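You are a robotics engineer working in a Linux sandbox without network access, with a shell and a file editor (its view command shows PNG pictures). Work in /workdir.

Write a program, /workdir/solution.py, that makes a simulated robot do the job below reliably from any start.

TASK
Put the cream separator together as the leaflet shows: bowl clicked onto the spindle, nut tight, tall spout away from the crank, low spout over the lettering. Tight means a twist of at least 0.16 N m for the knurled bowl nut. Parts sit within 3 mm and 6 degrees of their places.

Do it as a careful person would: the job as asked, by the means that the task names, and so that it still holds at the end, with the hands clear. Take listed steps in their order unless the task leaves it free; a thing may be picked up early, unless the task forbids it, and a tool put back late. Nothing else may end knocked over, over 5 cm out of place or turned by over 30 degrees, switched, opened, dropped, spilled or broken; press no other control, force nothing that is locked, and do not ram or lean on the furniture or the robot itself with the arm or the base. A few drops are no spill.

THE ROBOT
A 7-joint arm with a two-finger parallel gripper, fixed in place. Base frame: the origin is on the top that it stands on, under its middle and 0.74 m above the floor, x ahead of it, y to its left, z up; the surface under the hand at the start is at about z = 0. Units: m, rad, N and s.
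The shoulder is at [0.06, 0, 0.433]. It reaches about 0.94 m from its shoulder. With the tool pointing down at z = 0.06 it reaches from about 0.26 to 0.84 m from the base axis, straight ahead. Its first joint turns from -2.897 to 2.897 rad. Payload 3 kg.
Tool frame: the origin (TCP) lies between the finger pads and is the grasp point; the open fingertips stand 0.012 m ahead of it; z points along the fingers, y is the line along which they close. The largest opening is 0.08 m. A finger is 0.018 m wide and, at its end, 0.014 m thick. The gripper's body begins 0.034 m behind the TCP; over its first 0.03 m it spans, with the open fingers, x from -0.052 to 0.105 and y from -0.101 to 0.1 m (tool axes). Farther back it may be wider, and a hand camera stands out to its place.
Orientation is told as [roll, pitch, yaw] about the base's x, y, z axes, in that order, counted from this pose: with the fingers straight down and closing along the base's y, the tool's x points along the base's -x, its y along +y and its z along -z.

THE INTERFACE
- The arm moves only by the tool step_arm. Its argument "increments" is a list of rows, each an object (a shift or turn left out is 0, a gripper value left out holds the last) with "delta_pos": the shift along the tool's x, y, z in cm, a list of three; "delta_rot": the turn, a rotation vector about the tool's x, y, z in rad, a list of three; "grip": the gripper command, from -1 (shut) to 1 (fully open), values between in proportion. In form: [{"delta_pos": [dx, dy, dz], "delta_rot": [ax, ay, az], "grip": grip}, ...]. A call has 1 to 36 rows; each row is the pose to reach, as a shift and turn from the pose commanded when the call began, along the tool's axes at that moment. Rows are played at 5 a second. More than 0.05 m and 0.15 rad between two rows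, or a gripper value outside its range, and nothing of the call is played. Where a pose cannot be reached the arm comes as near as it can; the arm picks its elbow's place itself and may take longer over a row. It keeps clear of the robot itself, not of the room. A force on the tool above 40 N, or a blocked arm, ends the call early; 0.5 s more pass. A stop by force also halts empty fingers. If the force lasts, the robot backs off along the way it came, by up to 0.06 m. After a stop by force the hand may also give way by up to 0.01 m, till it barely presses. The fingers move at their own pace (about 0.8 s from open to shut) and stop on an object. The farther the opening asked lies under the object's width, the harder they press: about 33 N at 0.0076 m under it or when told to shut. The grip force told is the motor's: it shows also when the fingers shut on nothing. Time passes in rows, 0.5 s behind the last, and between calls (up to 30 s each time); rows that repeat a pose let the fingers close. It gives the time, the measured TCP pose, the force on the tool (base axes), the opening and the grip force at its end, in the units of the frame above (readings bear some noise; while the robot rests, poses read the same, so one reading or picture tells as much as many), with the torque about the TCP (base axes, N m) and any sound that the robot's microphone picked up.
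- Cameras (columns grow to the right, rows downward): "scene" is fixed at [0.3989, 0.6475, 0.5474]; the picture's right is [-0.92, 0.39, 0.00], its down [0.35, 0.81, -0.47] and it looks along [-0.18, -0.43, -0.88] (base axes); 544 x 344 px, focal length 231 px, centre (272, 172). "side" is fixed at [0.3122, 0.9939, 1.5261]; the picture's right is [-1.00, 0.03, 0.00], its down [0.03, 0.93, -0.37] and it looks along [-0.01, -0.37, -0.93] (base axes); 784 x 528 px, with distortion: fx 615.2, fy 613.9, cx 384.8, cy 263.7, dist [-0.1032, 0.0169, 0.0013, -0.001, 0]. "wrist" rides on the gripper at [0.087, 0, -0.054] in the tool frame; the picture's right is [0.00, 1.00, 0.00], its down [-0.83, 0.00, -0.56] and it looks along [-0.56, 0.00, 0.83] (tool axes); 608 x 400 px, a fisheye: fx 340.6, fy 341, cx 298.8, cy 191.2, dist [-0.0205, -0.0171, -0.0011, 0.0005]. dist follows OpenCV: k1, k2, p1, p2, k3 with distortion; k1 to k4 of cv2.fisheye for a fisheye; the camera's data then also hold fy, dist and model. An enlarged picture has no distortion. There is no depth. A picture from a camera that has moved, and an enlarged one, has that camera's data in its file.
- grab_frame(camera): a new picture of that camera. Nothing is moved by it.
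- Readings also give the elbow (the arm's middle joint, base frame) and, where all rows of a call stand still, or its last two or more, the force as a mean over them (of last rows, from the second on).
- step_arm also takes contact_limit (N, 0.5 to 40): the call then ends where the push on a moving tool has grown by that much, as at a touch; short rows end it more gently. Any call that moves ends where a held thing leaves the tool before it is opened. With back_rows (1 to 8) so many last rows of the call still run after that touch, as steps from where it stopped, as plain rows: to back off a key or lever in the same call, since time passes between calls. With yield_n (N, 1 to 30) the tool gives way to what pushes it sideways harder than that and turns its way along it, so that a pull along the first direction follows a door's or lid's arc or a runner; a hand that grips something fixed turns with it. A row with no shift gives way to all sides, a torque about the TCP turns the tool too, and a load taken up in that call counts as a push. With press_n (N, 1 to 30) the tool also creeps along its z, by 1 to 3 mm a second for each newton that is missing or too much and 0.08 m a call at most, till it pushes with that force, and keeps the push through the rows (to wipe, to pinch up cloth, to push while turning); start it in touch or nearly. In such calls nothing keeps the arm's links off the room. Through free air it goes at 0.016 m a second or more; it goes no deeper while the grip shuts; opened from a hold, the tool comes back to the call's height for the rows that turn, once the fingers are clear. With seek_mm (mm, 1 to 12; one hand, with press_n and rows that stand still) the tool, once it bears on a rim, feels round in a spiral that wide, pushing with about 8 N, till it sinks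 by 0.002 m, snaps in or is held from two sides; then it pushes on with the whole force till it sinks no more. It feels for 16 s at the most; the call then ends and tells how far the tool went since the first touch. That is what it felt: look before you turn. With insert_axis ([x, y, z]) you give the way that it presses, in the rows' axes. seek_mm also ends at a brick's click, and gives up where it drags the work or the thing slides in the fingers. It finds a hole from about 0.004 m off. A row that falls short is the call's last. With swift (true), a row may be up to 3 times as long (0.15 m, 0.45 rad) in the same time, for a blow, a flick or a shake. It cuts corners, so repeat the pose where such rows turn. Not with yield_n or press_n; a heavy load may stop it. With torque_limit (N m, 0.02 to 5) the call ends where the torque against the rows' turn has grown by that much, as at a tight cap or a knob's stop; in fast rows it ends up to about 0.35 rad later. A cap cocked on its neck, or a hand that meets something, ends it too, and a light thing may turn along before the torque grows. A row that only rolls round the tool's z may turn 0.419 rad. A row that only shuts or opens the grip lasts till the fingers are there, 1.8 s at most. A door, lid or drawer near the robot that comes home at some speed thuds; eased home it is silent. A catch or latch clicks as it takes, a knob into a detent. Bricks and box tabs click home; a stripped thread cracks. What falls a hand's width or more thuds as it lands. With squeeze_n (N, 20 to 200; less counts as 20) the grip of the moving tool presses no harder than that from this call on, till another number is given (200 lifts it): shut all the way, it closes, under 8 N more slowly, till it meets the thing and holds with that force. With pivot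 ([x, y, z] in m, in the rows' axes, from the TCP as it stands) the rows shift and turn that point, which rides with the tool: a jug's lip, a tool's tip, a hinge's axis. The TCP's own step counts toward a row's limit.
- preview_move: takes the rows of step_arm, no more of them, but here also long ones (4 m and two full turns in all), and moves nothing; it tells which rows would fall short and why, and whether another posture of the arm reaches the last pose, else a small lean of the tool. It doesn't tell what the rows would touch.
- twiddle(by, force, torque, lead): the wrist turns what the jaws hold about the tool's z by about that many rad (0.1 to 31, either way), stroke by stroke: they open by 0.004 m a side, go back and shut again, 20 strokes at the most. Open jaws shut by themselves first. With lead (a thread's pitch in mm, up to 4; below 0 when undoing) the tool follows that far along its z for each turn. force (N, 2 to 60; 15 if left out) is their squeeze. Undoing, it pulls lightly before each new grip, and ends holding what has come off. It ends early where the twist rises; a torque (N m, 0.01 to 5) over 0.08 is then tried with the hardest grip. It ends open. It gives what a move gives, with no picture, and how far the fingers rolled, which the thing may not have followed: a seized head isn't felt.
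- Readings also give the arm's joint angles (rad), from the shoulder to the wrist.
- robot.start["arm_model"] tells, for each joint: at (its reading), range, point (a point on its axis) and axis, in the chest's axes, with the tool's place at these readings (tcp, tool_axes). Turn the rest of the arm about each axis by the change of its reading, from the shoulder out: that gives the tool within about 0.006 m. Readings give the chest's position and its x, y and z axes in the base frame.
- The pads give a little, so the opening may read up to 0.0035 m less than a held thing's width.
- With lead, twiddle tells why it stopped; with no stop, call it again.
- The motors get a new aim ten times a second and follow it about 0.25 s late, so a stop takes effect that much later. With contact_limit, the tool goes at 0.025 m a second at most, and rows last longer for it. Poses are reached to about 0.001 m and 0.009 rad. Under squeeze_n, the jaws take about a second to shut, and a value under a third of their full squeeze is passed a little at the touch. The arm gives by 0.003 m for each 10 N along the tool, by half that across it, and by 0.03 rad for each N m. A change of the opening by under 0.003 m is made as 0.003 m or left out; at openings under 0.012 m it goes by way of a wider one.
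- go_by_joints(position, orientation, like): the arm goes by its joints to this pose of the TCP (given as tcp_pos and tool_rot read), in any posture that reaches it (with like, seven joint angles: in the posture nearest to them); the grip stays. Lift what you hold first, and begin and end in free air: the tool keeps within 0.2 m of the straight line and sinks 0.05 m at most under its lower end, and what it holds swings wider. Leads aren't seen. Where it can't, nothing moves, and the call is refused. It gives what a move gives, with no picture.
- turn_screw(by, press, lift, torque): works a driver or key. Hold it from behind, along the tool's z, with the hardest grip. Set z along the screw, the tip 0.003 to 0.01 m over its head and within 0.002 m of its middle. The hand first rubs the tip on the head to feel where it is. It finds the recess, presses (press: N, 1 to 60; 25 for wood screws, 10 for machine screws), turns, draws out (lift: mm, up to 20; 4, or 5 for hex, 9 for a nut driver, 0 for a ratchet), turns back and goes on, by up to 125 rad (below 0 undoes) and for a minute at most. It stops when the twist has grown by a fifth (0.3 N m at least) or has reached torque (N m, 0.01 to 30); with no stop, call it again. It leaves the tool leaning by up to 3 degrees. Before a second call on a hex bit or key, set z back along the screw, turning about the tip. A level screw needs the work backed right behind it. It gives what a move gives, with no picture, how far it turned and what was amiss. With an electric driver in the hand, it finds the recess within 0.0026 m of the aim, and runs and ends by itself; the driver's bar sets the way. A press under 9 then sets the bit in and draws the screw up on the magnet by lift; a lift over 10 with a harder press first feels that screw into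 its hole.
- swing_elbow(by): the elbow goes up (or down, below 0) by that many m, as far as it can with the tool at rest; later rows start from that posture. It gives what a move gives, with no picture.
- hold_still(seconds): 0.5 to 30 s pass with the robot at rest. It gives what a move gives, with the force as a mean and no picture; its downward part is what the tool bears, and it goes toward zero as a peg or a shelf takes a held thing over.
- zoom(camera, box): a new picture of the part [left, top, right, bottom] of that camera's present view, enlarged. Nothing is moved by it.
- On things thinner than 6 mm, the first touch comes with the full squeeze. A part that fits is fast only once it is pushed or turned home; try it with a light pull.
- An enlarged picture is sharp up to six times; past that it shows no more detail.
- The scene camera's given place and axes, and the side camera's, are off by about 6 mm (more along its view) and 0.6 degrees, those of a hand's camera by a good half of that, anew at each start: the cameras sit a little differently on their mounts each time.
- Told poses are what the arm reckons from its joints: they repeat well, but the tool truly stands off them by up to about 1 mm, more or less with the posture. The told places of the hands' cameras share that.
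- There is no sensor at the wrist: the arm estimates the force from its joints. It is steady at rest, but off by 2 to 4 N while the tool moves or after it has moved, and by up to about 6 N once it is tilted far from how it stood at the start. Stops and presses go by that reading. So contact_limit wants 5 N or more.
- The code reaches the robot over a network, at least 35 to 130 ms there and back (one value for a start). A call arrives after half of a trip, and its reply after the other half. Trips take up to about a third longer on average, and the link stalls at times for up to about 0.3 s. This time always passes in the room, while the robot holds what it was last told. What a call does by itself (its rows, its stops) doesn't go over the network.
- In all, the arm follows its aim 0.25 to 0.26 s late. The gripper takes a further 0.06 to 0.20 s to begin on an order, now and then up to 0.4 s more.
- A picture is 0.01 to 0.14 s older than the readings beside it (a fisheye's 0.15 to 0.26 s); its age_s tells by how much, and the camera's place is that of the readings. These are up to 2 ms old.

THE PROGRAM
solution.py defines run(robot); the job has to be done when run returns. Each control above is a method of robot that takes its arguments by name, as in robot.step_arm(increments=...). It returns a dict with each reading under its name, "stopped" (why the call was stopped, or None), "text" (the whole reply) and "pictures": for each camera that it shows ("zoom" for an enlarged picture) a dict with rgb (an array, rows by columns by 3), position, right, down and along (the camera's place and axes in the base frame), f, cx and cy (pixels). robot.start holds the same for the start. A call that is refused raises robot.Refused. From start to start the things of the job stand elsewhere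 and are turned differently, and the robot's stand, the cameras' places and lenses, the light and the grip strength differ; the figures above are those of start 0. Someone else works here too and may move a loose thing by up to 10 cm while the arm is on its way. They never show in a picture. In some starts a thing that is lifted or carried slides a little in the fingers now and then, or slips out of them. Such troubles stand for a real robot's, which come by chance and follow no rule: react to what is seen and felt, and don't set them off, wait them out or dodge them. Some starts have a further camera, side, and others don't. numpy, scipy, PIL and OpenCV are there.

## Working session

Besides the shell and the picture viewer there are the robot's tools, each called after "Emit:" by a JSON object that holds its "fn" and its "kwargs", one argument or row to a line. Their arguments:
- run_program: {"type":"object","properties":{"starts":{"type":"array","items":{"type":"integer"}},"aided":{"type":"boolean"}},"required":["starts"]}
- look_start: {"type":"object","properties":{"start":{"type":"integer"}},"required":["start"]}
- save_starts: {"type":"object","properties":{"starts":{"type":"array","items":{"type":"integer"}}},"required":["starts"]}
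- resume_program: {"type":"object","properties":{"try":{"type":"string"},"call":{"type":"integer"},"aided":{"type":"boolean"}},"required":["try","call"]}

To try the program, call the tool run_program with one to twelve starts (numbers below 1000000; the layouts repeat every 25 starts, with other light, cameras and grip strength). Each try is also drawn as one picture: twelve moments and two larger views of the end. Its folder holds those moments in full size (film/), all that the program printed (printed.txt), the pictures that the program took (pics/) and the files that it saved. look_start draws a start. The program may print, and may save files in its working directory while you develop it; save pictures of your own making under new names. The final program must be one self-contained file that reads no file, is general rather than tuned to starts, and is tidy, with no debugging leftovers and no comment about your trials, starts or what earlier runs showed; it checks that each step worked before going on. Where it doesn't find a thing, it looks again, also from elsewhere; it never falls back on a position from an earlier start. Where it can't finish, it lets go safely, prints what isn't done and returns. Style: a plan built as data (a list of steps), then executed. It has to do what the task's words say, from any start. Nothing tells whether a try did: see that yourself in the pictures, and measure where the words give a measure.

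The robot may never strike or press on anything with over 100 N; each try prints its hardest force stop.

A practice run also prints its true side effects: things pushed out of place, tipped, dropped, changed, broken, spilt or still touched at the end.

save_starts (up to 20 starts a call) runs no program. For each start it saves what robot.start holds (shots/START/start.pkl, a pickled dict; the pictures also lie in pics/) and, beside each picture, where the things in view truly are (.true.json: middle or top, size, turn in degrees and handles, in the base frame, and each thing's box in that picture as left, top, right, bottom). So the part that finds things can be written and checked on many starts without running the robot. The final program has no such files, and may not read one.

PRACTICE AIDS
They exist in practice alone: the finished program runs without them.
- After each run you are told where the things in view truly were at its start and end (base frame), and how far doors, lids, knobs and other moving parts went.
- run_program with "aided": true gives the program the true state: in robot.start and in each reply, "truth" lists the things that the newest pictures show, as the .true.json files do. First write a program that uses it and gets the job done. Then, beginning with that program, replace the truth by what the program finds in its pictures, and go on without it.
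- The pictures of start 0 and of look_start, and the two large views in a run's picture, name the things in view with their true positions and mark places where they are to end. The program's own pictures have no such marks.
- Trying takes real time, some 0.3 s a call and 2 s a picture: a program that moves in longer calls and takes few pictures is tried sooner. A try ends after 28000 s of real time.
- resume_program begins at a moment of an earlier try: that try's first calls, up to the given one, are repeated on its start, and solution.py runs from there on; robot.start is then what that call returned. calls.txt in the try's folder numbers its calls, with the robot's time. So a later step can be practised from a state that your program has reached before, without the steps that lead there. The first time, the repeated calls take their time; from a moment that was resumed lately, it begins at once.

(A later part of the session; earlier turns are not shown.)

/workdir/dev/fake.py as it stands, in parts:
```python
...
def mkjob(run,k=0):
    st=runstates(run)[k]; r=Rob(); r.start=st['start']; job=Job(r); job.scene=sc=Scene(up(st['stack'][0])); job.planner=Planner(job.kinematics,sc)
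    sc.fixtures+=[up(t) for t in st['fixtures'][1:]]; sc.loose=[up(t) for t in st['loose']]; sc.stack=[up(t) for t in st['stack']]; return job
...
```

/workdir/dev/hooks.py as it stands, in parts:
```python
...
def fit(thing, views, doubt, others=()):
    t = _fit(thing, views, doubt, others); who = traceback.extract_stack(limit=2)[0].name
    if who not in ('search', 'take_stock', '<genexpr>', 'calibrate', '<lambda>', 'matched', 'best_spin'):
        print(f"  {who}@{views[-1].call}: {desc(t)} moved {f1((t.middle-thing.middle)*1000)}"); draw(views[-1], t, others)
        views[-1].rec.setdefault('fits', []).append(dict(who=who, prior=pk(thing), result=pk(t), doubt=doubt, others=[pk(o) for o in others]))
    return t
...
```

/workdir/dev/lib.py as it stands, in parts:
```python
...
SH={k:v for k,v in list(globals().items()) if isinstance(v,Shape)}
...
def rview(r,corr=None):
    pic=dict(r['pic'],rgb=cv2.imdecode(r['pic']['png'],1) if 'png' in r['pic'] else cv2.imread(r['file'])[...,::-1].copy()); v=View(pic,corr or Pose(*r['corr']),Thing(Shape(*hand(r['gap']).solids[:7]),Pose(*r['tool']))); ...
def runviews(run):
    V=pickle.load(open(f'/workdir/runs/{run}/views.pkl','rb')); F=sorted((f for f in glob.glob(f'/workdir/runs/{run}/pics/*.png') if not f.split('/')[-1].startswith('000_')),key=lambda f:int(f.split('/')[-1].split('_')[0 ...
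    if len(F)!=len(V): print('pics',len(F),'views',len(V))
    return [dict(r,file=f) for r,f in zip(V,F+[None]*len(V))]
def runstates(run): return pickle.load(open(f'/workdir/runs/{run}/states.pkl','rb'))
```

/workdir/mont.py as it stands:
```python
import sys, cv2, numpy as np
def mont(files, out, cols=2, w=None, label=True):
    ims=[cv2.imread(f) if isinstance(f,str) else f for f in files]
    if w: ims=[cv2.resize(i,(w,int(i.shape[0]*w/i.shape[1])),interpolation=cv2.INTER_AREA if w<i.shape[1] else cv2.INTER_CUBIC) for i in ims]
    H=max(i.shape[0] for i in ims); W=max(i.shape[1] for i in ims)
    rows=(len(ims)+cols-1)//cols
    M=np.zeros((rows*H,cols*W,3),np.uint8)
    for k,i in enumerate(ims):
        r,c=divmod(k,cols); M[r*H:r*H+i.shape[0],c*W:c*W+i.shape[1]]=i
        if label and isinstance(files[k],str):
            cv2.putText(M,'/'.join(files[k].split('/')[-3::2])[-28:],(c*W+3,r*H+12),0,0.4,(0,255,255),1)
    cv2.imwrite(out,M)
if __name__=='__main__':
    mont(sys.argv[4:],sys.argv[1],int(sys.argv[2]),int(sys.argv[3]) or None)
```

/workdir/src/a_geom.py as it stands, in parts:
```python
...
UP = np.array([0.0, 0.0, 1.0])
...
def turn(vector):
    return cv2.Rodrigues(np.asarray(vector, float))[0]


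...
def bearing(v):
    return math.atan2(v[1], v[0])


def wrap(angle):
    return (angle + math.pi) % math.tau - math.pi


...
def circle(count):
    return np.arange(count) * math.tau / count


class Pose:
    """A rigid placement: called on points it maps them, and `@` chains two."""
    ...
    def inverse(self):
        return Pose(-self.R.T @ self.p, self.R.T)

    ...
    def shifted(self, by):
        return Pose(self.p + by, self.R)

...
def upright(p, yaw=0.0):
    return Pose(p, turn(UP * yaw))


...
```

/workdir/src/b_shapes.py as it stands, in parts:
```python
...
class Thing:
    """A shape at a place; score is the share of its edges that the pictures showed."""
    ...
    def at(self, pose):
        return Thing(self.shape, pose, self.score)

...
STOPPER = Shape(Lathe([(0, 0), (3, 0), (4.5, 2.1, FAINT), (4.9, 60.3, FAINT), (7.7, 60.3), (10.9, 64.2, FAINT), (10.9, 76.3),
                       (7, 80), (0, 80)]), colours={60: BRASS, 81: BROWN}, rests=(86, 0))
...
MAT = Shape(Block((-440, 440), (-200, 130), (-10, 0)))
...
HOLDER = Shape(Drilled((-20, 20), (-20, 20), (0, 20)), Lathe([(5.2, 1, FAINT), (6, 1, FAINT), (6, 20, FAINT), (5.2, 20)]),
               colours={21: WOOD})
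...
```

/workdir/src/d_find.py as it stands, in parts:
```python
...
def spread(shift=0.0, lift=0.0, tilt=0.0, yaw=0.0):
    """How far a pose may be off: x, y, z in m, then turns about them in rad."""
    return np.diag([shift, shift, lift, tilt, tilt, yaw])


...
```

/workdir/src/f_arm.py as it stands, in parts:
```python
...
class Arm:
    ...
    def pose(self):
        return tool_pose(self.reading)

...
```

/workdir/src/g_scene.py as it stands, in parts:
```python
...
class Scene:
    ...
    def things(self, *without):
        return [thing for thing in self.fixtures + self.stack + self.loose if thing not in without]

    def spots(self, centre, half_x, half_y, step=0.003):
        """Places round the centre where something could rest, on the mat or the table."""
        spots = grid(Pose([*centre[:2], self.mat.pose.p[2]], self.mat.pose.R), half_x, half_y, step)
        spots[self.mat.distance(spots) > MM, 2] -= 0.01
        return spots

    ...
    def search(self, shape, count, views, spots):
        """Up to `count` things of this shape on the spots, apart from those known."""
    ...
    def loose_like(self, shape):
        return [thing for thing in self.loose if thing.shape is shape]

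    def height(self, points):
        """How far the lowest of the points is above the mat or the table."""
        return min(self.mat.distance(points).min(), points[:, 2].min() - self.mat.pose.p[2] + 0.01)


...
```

```bash
cd /workdir && cat src/c_cam.py src/d_find.py; cat dev/hooks.py dev/fake.py dev/brief.sh dev/step.sh dev/sub.py
```

```text
# ---------------------------------------------------------------- pictures

class Lens:
    """Pinhole or fisheye projection from camera axes to pixels."""

    def __init__(self, picture):
        self.focal = np.array([picture["f"], picture.get("fy", picture["f"])])
        self.centre = np.array([picture["cx"], picture["cy"]])
        self.size = np.array(picture["rgb"].shape[1::-1])
        self.fisheye = picture["dist"] if picture.get("model") == "fisheye" else None

    def pixels(self, q):
        if self.fisheye is None:
            return q[..., :2] / np.maximum(q[..., 2:], 1e-4) * self.focal + self.centre
        t = np.minimum(np.arctan2(norm(q[..., :2]), q[..., 2]), 1.4)[..., None]
        bent = t * (1 + sum(k * t ** (2 * i + 2) for i, k in enumerate(self.fisheye)))
        return unit(q[..., :2]) * bent * self.focal + self.centre


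def told_camera(picture):
    u, _, vt = np.linalg.svd(np.array([picture[k] for k in ("right", "down", "along")]).T)
    return Pose(picture["position"], u @ vt)


class View:
    """A picture of the hand's camera, with its edges sorted by direction."""
    DIRECTIONS = 12

    def __init__(self, picture, correction, gripper):
        self.lens, self.told, self.gripper = Lens(picture), told_camera(picture), gripper
        self.camera = self.told @ correction
        rgb = picture["rgb"].astype(np.float32)
        log = cv2.GaussianBlur(np.log(rgb + 20), (0, 0), 1.0)
        self.tint = log[..., [0, 2]] - log[..., [1]]
        root = np.sqrt(rgb + 15) / 5.5
        grey = root.mean(2, keepdims=True)
        smooth = cv2.GaussianBlur(grey, (0, 0), 1.0)[..., None] + cv2.GaussianBlur(root - grey, (0, 0), 1.5)
        self.gradient = [cv2.Sobel(smooth, -1, dx, 1 - dx) / 8 for dx in (1, 0)]

    @cached_property
    def edge_distance(self):
        """Per direction, each pixel's distance in quarter pixels to the nearest edge that runs that way."""
        gx, gy = self.gradient
        xx, yy, xy = (gx * gx).mean(2), (gy * gy).mean(2), (gx * gy).mean(2)
        size = np.sqrt(xx + yy)
        xx, yy, xy = (cv2.GaussianBlur(a, (0, 0), 1.0) for a in (xx, yy, xy))
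        normal = np.arctan2(2 * xy, xx - yy) / 2
        floor = max(0.005, 2.6 * np.percentile(size, 25))
        dx, dy = (np.int16(np.minimum(size / floor, 300) * 100 * f(normal)) for f in (np.cos, np.sin))
        edges = cv2.Canny(dx, dy, 100, 180, L2gradient=True) > 0
        maps = []
        for k in range(self.DIRECTIONS):
            off = abs(wrap(2 * (normal - k * math.pi / self.DIRECTIONS))) / 2
            distance = cv2.distanceTransform(np.uint8(~(edges & (off < 0.27))), cv2.DIST_L2, 3)
            maps.append(np.pad(np.uint8(np.minimum(distance, 63) * 4 + 0.5)[1:-1, 1:-1], 1, constant_values=255))
        return np.array(maps)

    def pixels(self, points):
        return self.lens.pixels(self.camera.inverse(points))

    def scale(self, point):
        """Metres to a pixel at that point."""
        return max(self.camera.inverse(point)[2], 0.02) / self.lens.focal[0]

    def within(self, uv, border=3):
        return ((uv > border) & (uv < self.lens.size - border)).all(-1)

    def shows(self, points, others=()):
        seen = self.within(self.pixels(points)) & ~self.gripper.hides(points, self.camera.p)
        middle = points.mean(0) if len(points) else self.camera.p
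        spread = norm(points - middle).max(initial=0)
        ray = unit(self.camera.p - middle)
        for other in others:
            if norm(np.cross(other.middle - middle, ray)) < other.shape.radius + spread:
                seen &= ~other.hides(points, self.camera.p)
        return seen

    def outline(self, thing, others=(), most=2000):
        """The thing's edge points that this picture should show, with their tangents."""
        points, tangents = thing.shape.edges(thing.pose.inverse(self.camera.p), most)
        points, tangents = thing.pose(points), tangents @ thing.pose.R.T
        seen = self.shows(points, others)
        return points[seen], tangents[seen]

    def normals(self, points, tangents):
        run = unit(self.pixels(points + 1e-4 * tangents) - self.pixels(points))
        return np.stack([-run[..., 1], run[..., 0]], -1)

    def lookup(self, image, points, *lead):
        uv = np.clip(self.pixels(points) + 0.5, 0, self.lens.size - 1).astype(int)
        return image[(*lead, uv[..., 1], uv[..., 0])]

    def agreement(self, points, normals, tolerance):
        """From 0 to 1: how near each point is to an edge of the right direction."""
        direction = np.rint(np.arctan2(normals[..., 1], normals[..., 0]) * self.DIRECTIONS / math.pi).astype(int)
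        miss = self.lookup(self.edge_distance, points, direction % self.DIRECTIONS) / 4
        width = max(1.3, tolerance / self.scale(points.reshape(-1, 3)[0]))
        return np.exp(-0.5 * (miss / width) ** 2)

    def colour_miss(self, points, colour):
        return norm(np.median(self.lookup(self.tint, points), -2) - colour)

    def nearest_edges(self, uv, normals, reach):
        """Along each normal: the offset of the best edge within reach (pixels), and its weight."""
        steps = np.arange(-reach, reach + 0.01, 0.5)
        grid = np.float32(uv[:, None] + steps[:, None] * normals[:, None])
        gx, gy = (cv2.remap(g, grid[..., 0], grid[..., 1], cv2.INTER_CUBIC) for g in self.gradient)
        nx, ny = normals.T[:, :, None, None]
        across, along = norm(gx * nx + gy * ny), norm(gy * nx - gx * ny)
        left, mid, right = across[:, :-2], across[:, 1:-1], across[:, 2:]
        clear = np.maximum(mid - 1.5 * along[:, 1:-1], 0) * (mid > left) * (mid >= right)
        weight = clear / (clear + 0.03) * np.exp(-1.4 * (steps[1:-1] / reach) ** 2)
        offset = steps[1:-1] + 0.25 * (left - right) / np.minimum(left - 2 * mid + right, -1e-9)
        best = np.arange(len(uv)), weight.argmax(1)
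        return np.clip(offset[best], -reach, reach), weight[best]


# ---------------------------------------------------------------- finding things

def spread(shift=0.0, lift=0.0, tilt=0.0, yaw=0.0):
    """How far a pose may be off: x, y, z in m, then turns about them in rad."""
    return np.diag([shift, shift, lift, tilt, tilt, yaw])


def nudged(thing, change):
    return Thing(thing.shape, thing.pose.turned(change[3:], thing.middle).shifted(change[:3]))


def rate(thing, views, others=(), tolerance=0.35 * MM):
    """The share of the thing's visible edges that the pictures show."""
    marks = [np.zeros(12)]
    for view in views:
        points, tangents = view.outline(thing, others)
        if len(points):
            marks.append(view.agreement(points, view.normals(points, tangents), tolerance))
    return np.concatenate(marks).mean()


def anneal(thing, views, doubt, others=(), rounds=5, count=400):
    """A random search for the pose whose edges best meet those of the pictures."""
    random = np.random.default_rng(0)
    lever = np.r_[np.ones(3), np.full(3, thing.shape.radius * 0.6)]
    scatter = doubt
    for _ in range(rounds):
        changes = random.normal(size=(count, 6)) @ scatter
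        changes[0] = 0
        turns = Rotation.from_rotvec(changes[:, 3:]).as_matrix()
        tolerance = max(0.4 * MM, 0.35 * (changes.std(0) * lever).max())
        marks = np.zeros(count)
        for view in views:
            points, tangents = view.outline(thing, others, 220)
            if len(points):
                moved = (points - thing.middle) @ turns.transpose(0, 2, 1) + thing.middle + changes[:, None, :3]
                marks += view.agreement(moved, view.normals(points, tangents), tolerance).sum(1)
        best = changes[np.argsort(-marks)[:count // 25]]
        thing = nudged(thing, best[:4].mean(0))
        values, vectors = np.linalg.eigh(0.75 * np.cov(best.T) + 0.15 * scatter.T @ scatter)
        scatter = (vectors * np.sqrt(np.maximum(values, 0))).T
    return thing


def edge_matches(thing, view, reach, others=()):
    """Edge points of the thing, with the pixel, normal and weight of the edge seen near each."""
    points, tangents = view.outline(thing, others)
    if not len(points):
        return points, np.zeros((0, 2)), np.zeros((0, 2)), np.zeros(0)
    uv, normals = view.pixels(points), view.normals(points, tangents)
    offset, weight = view.nearest_edges(uv, normals, max(2.0, reach / view.scale(thing.middle)))
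    return points, uv + normals * offset[:, None], normals, weight


def polish(thing, views, doubt, others=(), reaches=(1.5, 1.0, 0.7, 0.4)):
    """Fits the pose to the edges nearby by robust least squares."""
    for reach in np.array(reaches) * MM:
        rows, misses, weights = [np.zeros((1, 6))], [[0.0]], [[0.0]]
        for view in views:
            points, seen, normals, weight = edge_matches(thing, view, reach, others)
            scale, uv = view.scale(thing.middle), view.pixels(points)
            slope = np.stack([((view.pixels(points + 1e-5 * e) - uv) * normals).sum(1) for e in np.eye(3)], 1) * scale / 1e-5
            rows.append(np.c_[slope, np.cross(points - thing.middle, slope)] @ doubt.T)
            misses.append(((seen - uv) * normals).sum(1) * scale)
            weights.append(weight ** 2)
        J, miss, weight = map(np.concatenate, (rows, misses, weights))
        change = np.zeros(6)
        for softness in (1 / 2, 1 / 3, 1 / 4, 1 / 4):
            w = weight / (1 + ((miss - J @ change) / (softness * reach)) ** 2) / (0.5 * MM) ** 2
            change = np.linalg.solve(J.T @ (J * w[:, None]) + np.eye(6), J.T @ (w * miss))
        thing = nudged(thing, change @ doubt)
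    thing.score = rate(thing, views, others)
    return thing


def fit(thing, views, doubt, others=()):
    """The better of a fit from where the thing is thought to be and a fit after a search."""
    starts = thing, anneal(thing, views, doubt, others)
    return max((polish(start, views, doubt, others) for start in starts), key=lambda t: t.score)


def colour_miss(thing, views, others=()):
    """How far the thing's colours in the pictures are from those of its material."""
    misses = []
    for view in views:
        zones = [(thing.pose(points), colour) for points, colour in thing.shape.patches(thing.pose.inverse(view.camera.p))]
        zones = [(points[view.shows(points, others)], colour) for points, colour in zones]
        misses += [max(view.colour_miss(*zone) for zone in zones if len(zone[0]) > 3)] if any(
            len(points) > 3 for points, _ in zones) else []
    return np.median(misses) if misses else 0.0


def best_spin(thing, views, others=()):
    """The thing turned about its own axis to where the pictures show its edges most strongly."""
    spun = (Thing(thing.shape, thing.pose @ upright([0, 0, 0], yaw)) for yaw in circle(90))
    best = max(spun, key=lambda t: sum((edge_matches(t, view, 2.5 * MM, others)[3] ** 2 - 0.15).sum() for view in views))
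    return fit(best, views, spread(0.002, 0.002, 0.04, 0.05), others)


def like_spun(thing, model):
    """A round thing spun about its own axis to agree with the model."""
    spin = (thing.pose.inverse @ model.pose).yaw if thing.shape.round else 0
    return thing.at(thing.pose @ upright([0, 0, 0], spin))


def resting(shape, tilt, yaw):
    """The shape's pose when it rests on the origin, so tilted and turned."""
    R = turn(UP * yaw) @ turn([0, tilt, 0])
    return Pose(-R @ shape.middle * [1, 1, 0] - UP * (shape.cloud @ R[2]).min(), R)


def scan(shape, tilt, yaws, view, spots, tolerance):
    """Tries the shape, at one tilt and some yaws, on each spot that it might rest on."""
    found = []
    spots = spots[view.within(view.pixels(spots))]
    tiles = np.floor(spots[:, :2] / 0.16).astype(int) @ [1000, 1]
    rests = [resting(shape, tilt, yaw) for yaw in yaws]
    for tile in np.unique(tiles):
        here = spots[tiles == tile]
        centre = here.mean(0)
        for rest in rests:
            pose = rest.shifted(centre)
            eye = pose.inverse(view.camera.p)
            points, tangents = shape.edges(eye, 240)
            points, normals = pose(points), view.normals(pose(points), tangents @ pose.R.T)
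            shifts = here - centre
            for most, keep in ((16, len(here) // 12 + 6), (240, 30)):
                marks = view.agreement(thinned(points, most) + shifts[:, None], thinned(normals, most), tolerance).mean(1)
                order = np.argsort(-marks)[:keep]
                shifts, marks = shifts[order], marks[order]
            if marks[0] < 0.3:
                continue
            for patch, colour in shape.patches(eye):
                if len(patch) > 3:
                    marks -= np.maximum(view.colour_miss(pose(patch) + shifts[:, None], colour) - 0.15, 0)
            found += [Thing(shape, pose.shifted(shifts[i]), marks[i]) for i in np.argsort(-marks)[:8]]
    return found


def distinct(guesses, most):
    """The best guesses that differ from each other."""
    best = []
    for thing in sorted(guesses, key=lambda t: -t.score)[:80 * most]:
        if len(best) < most and all(norm(thing.middle - b.middle) + thing.shape.radius * norm(thing.pose.axis - b.pose.axis)
                                    > 0.015 for b in best):
            best.append(thing)
    return best


# ======== development hooks (never part of the final file)
import pickle, time, os, traceback
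np.set_printoptions(precision=3, suppress=True, linewidth=200)
NAME = {v: k for k, v in list(globals().items()) if isinstance(v, Shape)}
TRUE = {'copper distributor':DISTRIBUTOR,'skimming disc':DISC,'brass top disc':TOP_DISC,'bowl hood':HOOD,'tall milk spout':TALL_SPOUT,'low cream spout':LOW_SPOUT,'float chamber':CHAMBER,'copper float':FLOAT,'milk tank':TANK,'tank stopper':STOPPER,'bowl bottom':BOWL}
LOG = dict(calls=0, views=[], truth=None, t0=time.time(), job=None)
def f1(v): return '[' + ' '.join(f'{x:.1f}' for x in v) + ']'
def desc(t):
    if t is None: return 'None'
    F = LOG['job'].scene.mat.pose if LOG['job'].scene else Pose()
    s = f"{NAME.get(t.shape)} {f1(F.inverse(t.pose.p)*1000)} tilt {math.degrees(t.pose.tilt):.1f} yaw {math.degrees(wrap(t.pose.yaw-F.yaw)):.0f} s{t.score:.2f}"
    c = t.pose(t.shape.middle + [0.029 if t.shape in (TALL_SPOUT, LOW_SPOUT) else 0, 0, 0])
    xs = [x for x in LOG['truth'] or [] if TRUE.get(x['name']) is t.shape]
    if xs:
        x = min(xs, key=lambda x: norm(c - x['centre'])); s += f" err {f1((c - x['centre'])*1000)} true tilt {x['tilt']}"
    return s
class Proxy:
    def __init__(s, robot): s.r = robot; s.start = robot.start; s.Refused = robot.Refused
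    def __getattr__(s, name):
        def call(**kw):
            LOG['calls'] += 1
            r = getattr(s.r, name)(**kw)
            if r.get('truth') is not None: LOG['truth'] = r['truth']
            if name not in ('zoom', 'grab_frame', 'preview_move', 'hold_still'):
                now = tool_pose(r); cmd = LOG.get('cmd')
                if name == 'step_arm' and cmd and not r['stopped']:
                    row = kw['increments'][-1]; cmd = cmd @ Pose(np.array(row.get('delta_pos', [0,0,0]))/100, turn(row.get('delta_rot', [0,0,0])))
                elif name == 'go_by_joints': cmd = tool_pose(dict(tcp_pos=kw['position'], tool_rot=kw['orientation']))
                else: cmd = now
                LOG['cmd'] = cmd; E = f"e{f1((now.p-cmd.p)*1000)}r{norm(turn_of(now.R@cmd.R.T))*1000:.0f}"
                F = LOG['job'].scene.mat.pose if LOG['job'] and LOG['job'].scene else Pose()
                opt = {k: v for k, v in kw.items() if k not in ('increments', 'position', 'orientation', 'like')}
                extra = [l for l in r['text'].split('\n') if l.split(':')[0] not in ('mean force','mean moment','clock','tcp_pos','tool_rot','force','moment','finger_gap','finger_force','joint angles','elbow','chest position','chest axes','stops so far',"joints allow a turn about the tool's z of")]
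                if not LOG.get('quiet'): print(f"    #{LOG['calls']} {name[:4]}{len(kw.get('increments', ''))} {opt or ''} t{r['clock']} p{f1(F.inverse(r['tcp_pos'])*1000)} {E} j{'%.2f,%.2f'%(r['joint angles'][2],r['joint angles'][4])} F{f1(r['force'])} g{r['finger_gap']*1000:.1f}/{r['finger_force']:.0f} {' '.join(extra).replace('the force on the tool changed by as much as was asked','touch').split('; the commanded pose')[0]}")
            return r
        return call
_vi = View.__init__
def _init(self, picture, corr, grip):
    _vi(self, picture, corr, grip); LOG['last'] = self; self.rgb = picture['rgb']; self.call = LOG['calls']
    small = {k: v for k, v in picture.items() if k != 'rgb'}
    LOG['views'].append(dict(call=LOG['calls'], pic=small, corr=(corr.p, corr.R), tool=(grip.pose.p, grip.pose.R), gap=LOG['job'].arm.gap, truth=LOG['truth'])); self.rec = LOG['views'][-1]
View.__init__ = _init
def draw(v, t, others=()):
    im = (255*(v.rgb[..., ::-1]/255.)**0.8).astype(np.uint8).copy(); P, T = v.outline(t, others)
    if len(P):
        for u, s in zip(v.pixels(P), v.agreement(P, v.normals(P, T), 0.35*MM)): cv2.circle(im, (int(u[0]*8), int(u[1]*8)), 9, (0,255,0) if s > 0.5 else (255,0,255), -1, cv2.LINE_AA, 3)
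    cv2.putText(im, f"{v.call} {NAME.get(t.shape)} {t.score:.2f}", (4, 20), 0, 0.7, (0,255,255), 2)
    cv2.imwrite(f"o{v.call:03d}_{NAME.get(t.shape)}.jpg", im)
pk = lambda t: t and (NAME[t.shape], t.pose.p, t.pose.R, t.score)
up = lambda t: t and Thing(globals()[t[0]], Pose(t[1], t[2]), t[3])
_fit = fit
def fit(thing, views, doubt, others=()):
    t = _fit(thing, views, doubt, others); who = traceback.extract_stack(limit=2)[0].name
    if who not in ('search', 'take_stock', '<genexpr>', 'calibrate', '<lambda>', 'matched', 'best_spin'):
        print(f"  {who}@{views[-1].call}: {desc(t)} moved {f1((t.middle-thing.middle)*1000)}"); draw(views[-1], t, others)
        views[-1].rec.setdefault('fits', []).append(dict(who=who, prior=pk(thing), result=pk(t), doubt=doubt, others=[pk(o) for o in others]))
    return t
def traced(cls, name, show):
    old = getattr(cls, name)
    def new(self, *a, **k):
        t0 = time.time(); r = old(self, *a, **k); print(f"  {name} ({time.time()-t0:.1f}s): {show(self, r, *a)}"); return r
    setattr(cls, name, new)
traced(Job, 'find_housing', lambda j, r: f"{j.scene.mat.pose.p} {j.scene.mat.pose.yaw:.3f} corr {f1(j.arm.correction.p*1000)} {f1(turn_of(j.arm.correction.R)*1000)}")
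traced(Job, 'survey', lambda j, r, *a: '\n     ' + '\n     '.join(desc(t) for t in j.scene.fixtures[1:] + j.scene.loose))
traced(Job, 'look_round', lambda j, r, *a: ' | '.join(desc(t) for t in j.scene.loose if norm((t.middle-a[0])[:2]) < 0.16))
def hdesc(part, h): return f"{NAME[h.shape]} hold z{h.pose.p[2]*1000:.0f} open {h.opening*1000:.0f} lean {math.degrees(angle_between(h.pose.axis, -UP)):.0f} tool tilt {math.degrees(angle_between((part.pose@h.pose).axis, -UP)):.0f}" if h else 'None'
traced(Planner, 'any_grasp', lambda p, r, part, *a: hdesc(part, r))
traced(Planner, 'shove', lambda p, r, part: r and f"from {f1(p.scene.mat.pose.inverse(r[0].p)*1000)} to {f1(p.scene.mat.pose.inverse(r[1].p)*1000)}")
traced(Job, 'park', lambda j, r, *a: desc(j.scene.loose[-1]))
_bs = best_spin
def best_spin(thing, views, others=()):
    t = _bs(thing, views, others)
    if traceback.extract_stack(limit=2)[0].name != 'search': print(f"  spin@{views[-1].call}: {desc(t)} was {math.degrees(wrap(t.pose.yaw-thing.pose.yaw)):.0f} off"); draw(views[-1], t, others)
    return t
_af = Job.account_for
def _account(self, step, **k):
    n = len(self.scene.stack); seat = self.seat(step); _af(self, step, **k)
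    if len(self.scene.stack) > n:
        t = self.scene.stack[-1]; print("  seat", desc(t), "off", f1(seat.inverse(t.pose.p) * 1000)); draw(LOG['last'], t, self.scene.stack[:-1])
Job.account_for = _account
def state(j):
    s = j.scene
    return dict(calls=LOG['calls'], corr=(j.arm.correction.p, j.arm.correction.R), fixtures=[pk(t) for t in s.fixtures], stack=[pk(t) for t in s.stack], loose=[pk(t) for t in s.loose], mat=pk(s.mat), start=LOG['start'])
STATES = {}
_ji = Job.__init__
def _jinit(self, robot): LOG['job'] = self; _ji(self, robot)
Job.__init__ = _jinit
_fp = Job.fit_part
def _fit_part(self, step):
    k = PLAN.index(step); STATES[k] = state(self); LOG['fails'] = 0
    print(f"== {k} {step.name} after call {LOG['calls']} real {time.time()-LOG['t0']:.0f}s")
    if k >= STOP: raise SystemExit
    return _fp(self, step)
Job.fit_part = _fit_part
_run = run
def run(robot):
    robot = Proxy(robot); LOG['truth'] = robot.start.get('truth')
    try:
        if RESUME:
            S = pickle.load(open(f'/workdir/runs/{RESUME[0]}/states.pkl', 'rb'))[RESUME[1]]; now = robot.start
            robot.start = LOG['start'] = S['start']; job = Job(robot); LOG['calls'] = S['calls']
            job.arm.reading = now; job.arm.aim = job.arm.pose; job.arm.correction = Pose(*S['corr'])
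            job.scene = s = Scene(up(S['mat'])); job.planner = Planner(job.kinematics, s)
            s.fixtures, s.stack, s.loose = ([up(t) for t in S[k]] for k in ('fixtures', 'stack', 'loose'))
            s.pedestal = s.fixtures[0]
            if 'hack' in globals(): hack(job)
            for step in PLAN[RESUME[1]:]: job.fit_part(step)
        else:
            LOG['start'] = {k: v for k, v in robot.start.items() if k != 'truth'}; _run(robot)
    except SystemExit: pass
    except Exception: print(traceback.format_exc()[-900:])
    finally:
        pickle.dump(STATES, open('states.pkl', 'wb')); pickle.dump(LOG['views'], open('views.pkl', 'wb'))
        print('-' * 2000 + f"done real {time.time()-LOG['t0']:.0f}s")
# offline check of the planner on saved surveys: is every part graspable with the stack as it will be?
exec(open('/workdir/dev/lib.py').read())
class Rob: pass
def mkjob(run,k=0):
    st=runstates(run)[k]; r=Rob(); r.start=st['start']; job=Job(r); job.scene=sc=Scene(up(st['stack'][0])); job.planner=Planner(job.kinematics,sc)
    sc.fixtures+=[up(t) for t in st['fixtures'][1:]]; sc.loose=[up(t) for t in st['loose']]; sc.stack=[up(t) for t in st['stack']]; return job
def hd(part,h): return f"z{h.pose.p[2]*1000:.0f} o{h.opening*1000:.0f} lean{math.degrees(angle_between(h.pose.axis,-UP)):.0f} tilt{math.degrees(angle_between((part.pose@h.pose).axis,-UP)):.0f}"
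if __name__=='__main__':
  for run in sys.argv[1:]:
    job=mkjob(run); sc,pl=job.scene,job.planner; print(run); T=time.time()
    for step in PLAN:
        out=[]; t0=time.time()
        for it in range(5):
            if not sc.loose_like(step.shape): out.append('missing'); break
            seat=job.berth(step)
            for part in sc.loose_like(step.shape):
                part=sc.update(part,squared_up(part)); h=pl.any_grasp(part,seat)
                if h: break
            if not h:
                for o in pl.in_the_way(part,seat):
                    o=sc.update(o,squared_up(o)); h=pl.any_grasp(o,None)
                    if h: part=o; seat=None; out.append('clear '+NAME[o.shape]); break
            if not h: out.append('NO HOLD'); sc.loose.remove(part); break
            c=pl.pick_cost(part,h); w=pl.way_out(part,Thing(hand(h.width),part.pose@h.pose)); sc.loose.remove(part)
            for b in pl.berths(part,seat):
                c2,g=pl.place(part,h,b)
                if g: break
            if part.pose.tilt>0.4 or h.cost>1.9 or c>6 or b is not seat or w.any(): out.append(f"[t{math.degrees(part.pose.tilt):.0f} {hd(part,h)} c{c:.1f}/{c2:.1f}{' out'+str(np.round(w*1000)) if w.any() else ''}]")
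            if b is seat: break
            if not g: out.append('NO PARK'); break
            sc.loose.append(part.at(g)); out.append(f"park {np.round(sc.mat.pose.inverse(g.p)*1000)} t{math.degrees(g.tilt):.0f}")
        sc.stack.append(Thing(step.shape,job.seat(step)))
        if out: print('  ',step.name,*out,f'{time.time()-t0:.0f}s')
    print(f'   total {time.time()-T:.0f}s',flush=True)
#!/bin/bash
# brief.sh RUN... : troubles, force stops and odd things per run
for r in "$@"; do echo "#### $r"; awk '/^== /{step=$0; next} /^[a-z][a-z0-9 ]*: /||/Trouble|Error|Refused/||/exceed|blocked|heard|fell short|left the/{ if(step!=""){print step; step=""} print substr($0,1,230)}' runs/$r/printed.txt | uniq -c | sed 's/^ *1 //'; done
#!/bin/bash
# step.sh RUN K [N] : first N lines of step K
awk -v k="$2" '/^== /{on=($2==k)} on' /workdir/runs/$1/printed.txt | sed 's/ e\[[^]]*\]r[0-9]*//; s/ true tilt/ tt/' | head -${3:-40} | cut -c1-${4:-175}
def sub(f,a,b):
    f={'a':'a_geom','b':'b_shapes','c':'c_cam','d':'d_find','e':'e_kin','f':'f_arm','g':'g_scene','h':'h_plan','i':'i_grasp','j':'j_job'}.get(f,f)
    f=f if '/' in f else f'/workdir/src/{f}.py'
    s=open(f).read(); assert s.count(a)==1,(f,a,s.count(a)); open(f,'w').write(s.replace(a,b))
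```

```bash
cd /workdir && cat dev/lib.py; cat tmp/s9.py tmp/s10.py; (timeout 500 python3 dev/fake.py 022_start9 022_start14 > tmp/f1.txt 2>&1 &) ; timeout 500 python3 dev/fake.py 022_start8 022_start3; cat tmp/f1.txt
```

```text
import glob,pickle,sys,time
sys.path.insert(0,'/workdir')
for f in sorted(glob.glob('/workdir/src/*.py')): exec(compile(open(f).read(),f,'exec'))
from mont import mont
np.set_printoptions(precision=3,suppress=True,linewidth=170)
def mkview(pic,corr=Pose(),gap=0.08):
    MOUNT=Pose([0.0866,0,-0.0536],np.array([[0,1,0],[-0.8276,0,-0.5613],[-0.5613,0,0.8276]]).T)
    v=View(pic,corr,Thing(hand(gap),told_camera(pic)@MOUNT.inverse)); v.rgb=pic['rgb']; 
    v.gripper=Thing(Shape(*hand(gap).solids[:7]),v.gripper.pose)
    return v
def overlay(v,things,others=(),r=1.2,gamma=0.8):
    im=(255*(v.rgb[...,::-1]/255.)**gamma).astype(np.uint8).copy()
    for t in things:
        P,T=v.outline(t,[o for o in others if o is not t])
        if not len(P): continue
        a=v.agreement(P,v.normals(P,T),0.35*MM)
        for u,s in zip(v.pixels(P),a): cv2.circle(im,(int(u[0]*8),int(u[1]*8)),int(r*8),(0,255,0) if s>0.5 else (255,0,255),-1,cv2.LINE_AA,3)
    return im
def tune(make,x,pose,vs,steps=(3,1.5,0.7,0.3),names=None,others=()):
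    x=np.array(x,float)
    for st in steps:
        f=lambda x: rate(Thing(make(x),pose),vs,others,tolerance=max(st*0.5,0.25)*MM)
        best=f(x)
        for it in range(4):
            imp=False
            for i in range(len(x)):
                for d in (-st,st):
                    y=x.copy(); y[i]+=d; s=f(y)
                    if s>best+1e-4: best,x,imp=s,y,True
            if not imp: break
    print(np.round(x,1),round(best,3)); return x
NAMES={'copper distributor':DISTRIBUTOR,'skimming disc':DISC,'brass top disc':TOP_DISC,'bowl hood':HOOD,'tall milk spout':TALL_SPOUT,'low cream spout':LOW_SPOUT,'float chamber':CHAMBER,'copper float':FLOAT,'milk tank':TANK,'tank stopper':STOPPER,'bowl bottom':BOWL,'nut':NUT,'holder':HOLDER,'leaflet':LEAFLET,'housing':HOUSING}
NAME={v:k for k,v in NAMES.items()}
def centre(t): return t.pose(t.shape.middle+[0.029 if t.shape in (TALL_SPOUT,LOW_SPOUT) else 0,0,0])
def vs_truth(t,truth):
    c=[x for x in truth if x['name']==NAME[t.shape]]
    if not c: return None
    x=min(c,key=lambda x:norm(np.array(x['centre'])-centre(t)))
    return (centre(t)-x['centre'])*1000,math.degrees(t.pose.tilt)-x['tilt']
def unpack(d,corr):
    v=View(d['pic'],corr,Thing(Shape(*hand(0.08).solids[:6]),Pose(*d['tool']))); v.rgb=d['pic']['rgb']; return v
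def load(f):
    D=pickle.load(open(f,'rb')); corr=Pose(*D['corr']); D['views']=[unpack(d,corr) for d in D['O']]; D['cal']=[unpack(d,corr) for d in D['V']]; D['housing']=Thing(HOUSING,Pose(*D['H'])); return D
SH={k:v for k,v in list(globals().items()) if isinstance(v,Shape)}
up=lambda t: t and Thing(SH[t[0]],Pose(t[1],t[2]),t[3])
def rview(r,corr=None):
    pic=dict(r['pic'],rgb=cv2.imdecode(r['pic']['png'],1) if 'png' in r['pic'] else cv2.imread(r['file'])[...,::-1].copy()); v=View(pic,corr or Pose(*r['corr']),Thing(Shape(*hand(r['gap']).solids[:7]),Pose(*r['tool']))); v.rgb=pic['rgb']; v.rec=r; return v
def runviews(run):
    V=pickle.load(open(f'/workdir/runs/{run}/views.pkl','rb')); F=sorted((f for f in glob.glob(f'/workdir/runs/{run}/pics/*.png') if not f.split('/')[-1].startswith('000_')),key=lambda f:int(f.split('/')[-1].split('_')[0]))
    if len(F)!=len(V): print('pics',len(F),'views',len(V))
    return [dict(r,file=f) for r,f in zip(V,F+[None]*len(V))]
def runstates(run): return pickle.load(open(f'/workdir/runs/{run}/states.pkl','rb'))
exec(open('/workdir/dev/fake.py').read().split("if __name__")[0])
for s,c,tilt in ((1,[-0.013,0.319,0.018],85),(6,[0.218,0.355,0.009],84),(7,[0.056,0.353,0.009],84),(8,[-0.12,0.336,0.009],84),(9,[0.243,0.309,0.013],94)):
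    if str(s) not in sys.argv[1:]: continue
    run=f'021_start{s}'; job=mkjob(run); V=runviews(run); calls=runstates(run)[0]['calls']; sc=job.scene; pl=job.planner; F=sc.mat.pose
    rs=[r for r in V if 17<r['call']<=calls]; i=[k for k,r in enumerate(rs) if r['pic'].get('model')=='fisheye'][-1]
    views=[rview(r) for r in rs[i:i+4]]; L=sc.fixtures[1]; L=L.at(upright(L.pose.p*[1,1,0],L.pose.yaw)); sc.fixtures[1]=fit(L,views,spread(0.006,0.001,0.005,0.03))
    sc.loose=[t for t in sc.loose if t.shape is not STOPPER]; st=sc.search(STOPPER,1,views[1:],sc.spots(np.array(c),0.1,0.1))[0]
    R=turn(UP*bearing(st.pose.axis))@turn([0,math.radians(tilt),0]); st=Thing(STOPPER,Pose(np.array(c)-R[:,2]*0.04,R)); st=st.shifted(-UP*sc.height(st.cloud))
    sc.loose=sc.loose_like(HOLDER)+[st]
    for step in PLAN[:-1]: sc.stack.append(Thing(step.shape,job.seat(step)))
    print(s,'room to leaflet',room(st,sc.fixtures[1:]),'holder',room(st,sc.loose[:1]),'dir',math.degrees(wrap(bearing(st.pose.axis)-sc.fixtures[1].pose.yaw)))
    part=st; seat=job.berth(PLAN[-1])
    for it in range(3):
        t0=time.time(); h=pl.any_grasp(part,seat); print('  ',hd(part,h) if h else None,f'{time.time()-t0:.0f}s',h and pl.pick_cost(part,h))
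        if not h:
            r=pl.shove(part); print('   at',F.inverse(part.pose([[0,0,0],[0,0,0.07]]))*1000,'shove',r and (F.inverse(r[0].p)*1000,F.inverse(r[1].p)*1000,math.degrees(angle_between(r[0].axis,-UP))),f'{time.time()-t0:.0f}s')
            if not r: break
            d=r[1].p-r[0].p; part=sc.update(part,part.shifted(d-0.008*unit(d))); continue
        sc.loose.remove(part)
        for b in pl.berths(part,seat):
            c2,g=pl.place(part,h,b)
            if g: break
        if b is seat: print('   seat',c2); break
        part=squared_up(part.at(g)); sc.loose.append(part); print('   park',F.inverse(g.p)*1000,f'{time.time()-t0:.0f}s')
exec(open('/workdir/dev/fake.py').read().split("if __name__")[0])
for s,c,tilt in ((1,[-0.013,0.319,0.018],85),(6,[0.218,0.355,0.009],84),(7,[0.056,0.353,0.009],84),(8,[-0.12,0.336,0.009],84),(9,[0.243,0.309,0.013],94)):
    if str(s) not in sys.argv[1:]: continue
    run=f'021_start{s}'; job=mkjob(run); V=runviews(run); calls=runstates(run)[0]['calls']; sc=job.scene; pl=job.planner; F=sc.mat.pose
    rs=[r for r in V if 17<r['call']<=calls]; i=[k for k,r in enumerate(rs) if r['pic'].get('model')=='fisheye'][-1]
    views=[rview(r) for r in rs[i:i+4]]; L=sc.fixtures[1]; L=L.at(upright(L.pose.p*[1,1,0],L.pose.yaw)); sc.fixtures[1]=fit(L,views,spread(0.006,0.001,0.005,0.03))
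    sc.loose=[t for t in sc.loose if t.shape is not STOPPER]; st=sc.search(STOPPER,1,views[1:],sc.spots(np.array(c),0.1,0.1))[0]
    R=turn(UP*bearing(st.pose.axis))@turn([0,math.radians(tilt),0]); st=Thing(STOPPER,Pose(np.array(c)-R[:,2]*0.04,R)); st=st.shifted(-UP*sc.height(st.cloud))
    sc.loose=sc.loose_like(HOLDER)+[st]
    for step in PLAN[:-1]: sc.stack.append(Thing(step.shape,job.seat(step)))
    print(s,'room to leaflet',room(st,sc.fixtures[1:]),'holder',room(st,sc.loose[:1]),'dir',math.degrees(wrap(bearing(st.pose.axis)-sc.fixtures[1].pose.yaw)))
    part=st; seat=job.berth(PLAN[-1])
    others=sc.things(part); enough=min(0, room(part, others)) - 4 * MM
    for length in (0.05,0.1):
      for a in circle(24):
        push=length*heading(bearing(part.pose.axis)+a); stations=[part.shifted(push*k) for k in np.linspace(0.2,1,5)]
        if not all(room(at, others) > enough and sc.height(at.sketch) > -4 * MM for at in stations): continue
        st=pl.pusher(part,push); sc.loose.remove(part); fr=pl.within_reach(stations[-1],5),pl.within_reach(stations[-1]); sc.loose.append(part)
        print('  ',length,round(math.degrees(wrap(bearing(push)-F.yaw))),st is not None,fr,F.inverse(stations[-1].pose([0,0,0.07]))*1000)
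022_start8
   bowl bottom clear bowl hood [t0 z74 o80 lean45 tilt45 c0.1/1.0] park [200. -80.   0.] t0 [t105 z61 o36 lean60 tilt48 c1.5/1.9] 32s
   nut [t33 z17 o47 lean0 tilt33 c0.1/3.0] 1s
   float chamber [t0 z32 o74 lean15 tilt15 c2.8/0.2 out[-15.  26.   0.]] 3s
   stopper [t85 z73 o34 lean101 tilt30 c5.7/2.8] park [356. 120.   7.] t86 [t86 z74 o34 lean45 tilt41 c0.1/1.1] 12s
   total 90s
022_start3
   bowl bottom clear low cream spout [t0 z37 o20 lean0 tilt0 c0.9/0.9] park [-360.  -20.    0.] t0 [t106 z40 o36 lean90 tilt34 c9.6/2.2] park [-143.    1.   40.] t106 [t106 z61 o36 lean60 tilt46 c0.2/1.9] 21s
   nut [t28 z17 o47 lean0 tilt28 c4.8/1.3] 0s
   total 47s
022_start9
   bowl bottom clear low cream spout [t0 z37 o20 lean15 tilt15 c0.1/0.2] park [-360.  -40.    0.] t0 [t106 z60 o36 lean90 tilt22 c0.4/1.2] park [-128.   10.   40.] t106 [t106 z61 o36 lean60 tilt46 c0.2/1.8] 30s
   hood [t0 z74 o80 lean45 tilt45 c0.1/1.3] 3s
   nut [t19 z17 o47 lean15 tilt9 c0.3/2.6] park [-200. -120.    0.] t0 8s
   stopper [t99 z27 o22 lean75 tilt24 c0.1/3.1] park [-342.   -4.    6.] t86 [t86 z76 o34 lean45 tilt41 c0.1/1.3] 8s
   total 70s
022_start14
   hood [t15 z74 o80 lean45 tilt31 c0.1/1.3] 3s
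   stopper [t91 z79 o35 lean50 tilt46 c3.7/1.3] 2s
   total 30s
```

```bash
cd /workdir && cat > tmp/s11.py <<'EOF'
exec(open('/workdir/dev/fake.py').read().split("if __name__")[0])
def topview(things,F,extra=(),S=900,x0=-0.1,y1=0.5,W=720,H=540):
    im=np.full((H,W,3),255,np.uint8)
    for t in things:
        q=F.inverse(t.cloud); q=q[np.argsort(q[:,2])]
        for p in q:
            h=np.clip(p[2]/0.3,0,1); cv2.circle(im,(int((p[0]-x0)*S),int((y1-p[1])*S)),1,(int(255*h),int(160*(1-h)),int(200*(1-h)) if t.shape is not MAT else 0),-1)
    return im
ims=[]; out={}
for s,c,tilt in ((6,[0.218,0.355,0.009],84),(7,[0.056,0.353,0.009],84),(8,[-0.12,0.336,0.009],84),(1,[-0.013,0.319,0.018],85)):
    run=f'021_start{s}'; job=mkjob(run); V=runviews(run); calls=runstates(run)[0]['calls']; sc=job.scene; pl=job.planner; F=sc.mat.pose
    rs=[r for r in V if 17<r['call']<=calls]; i=[k for k,r in enumerate(rs) if r['pic'].get('model')=='fisheye'][-1]
    views=[rview(r) for r in rs[i:i+4]]; L=sc.fixtures[1]; L=L.at(upright(L.pose.p*[1,1,0],L.pose.yaw)); sc.fixtures[1]=fit(L,views,spread(0.006,0.001,0.005,0.03))
    sc.loose=[t for t in sc.loose if t.shape is not STOPPER]; st=sc.search(STOPPER,1,views[1:],sc.spots(np.array(c),0.1,0.1))[0]
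    R=turn(UP*bearing(st.pose.axis))@turn([0,math.radians(tilt),0]); st=Thing(STOPPER,Pose(np.array(c)-R[:,2]*0.04,R)); st=st.shifted(-UP*sc.height(st.cloud))
    sc.loose=sc.loose_like(HOLDER)+[st]
    L=sc.fixtures[1]
    print(s,'yaw',math.degrees(F.yaw),'leaflet',F.inverse(L.pose.p)*1000,math.degrees(wrap(L.pose.yaw-F.yaw)),'stopper',F.inverse(st.pose([[0,0,0],[0,0,0.08]]))*1000,'base',F.inverse([0,0,0])*1000)
    ims.append(topview([sc.mat]+sc.things(),F))
    out[s]=dict(leaf=(L.pose.p,L.pose.R),loose=[([k for k,v in SH.items() if v is t.shape][0],t.pose.p,t.pose.R,1) for t in sc.loose])
pickle.dump(out,open('tmp/stoppers.pkl','wb'))
cv2.imwrite('tmp/top.png',np.vstack([np.hstack(ims[:2]),np.hstack(ims[2:])]))
EOF
python3 tmp/s11.py
```

```text
6 yaw 89.99647690438353 leaflet [322.827 207.094  -8.073] 8.077808649088455 stopper [[213.83  154.893  -6.142]
 [137.664 177.89    2.22 ]] base [-179.266  384.369  -10.27 ]
7 yaw 135.03997089446554 leaflet [368.685 173.246  -6.91 ] 3.500552630577133 stopper [[142.21  134.875  -5.924]
 [218.475 157.541   2.438]] base [-29.467 435.561  -9.586]
8 yaw 134.5899294387356 leaflet [419.07  225.869  -9.655] 3.187195271349158 stopper [[233.068 222.759  -6.142]
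 [249.745 144.965   2.22 ]] base [-82.119 334.285  -9.645]
1 yaw 134.96624291298798 leaflet [577.206 228.809  -6.977] 19.091054568535093 stopper [[244.721 122.394   4.991]
 [165.407 114.6    11.963]] base [-29.823 334.733  -9.099]
```

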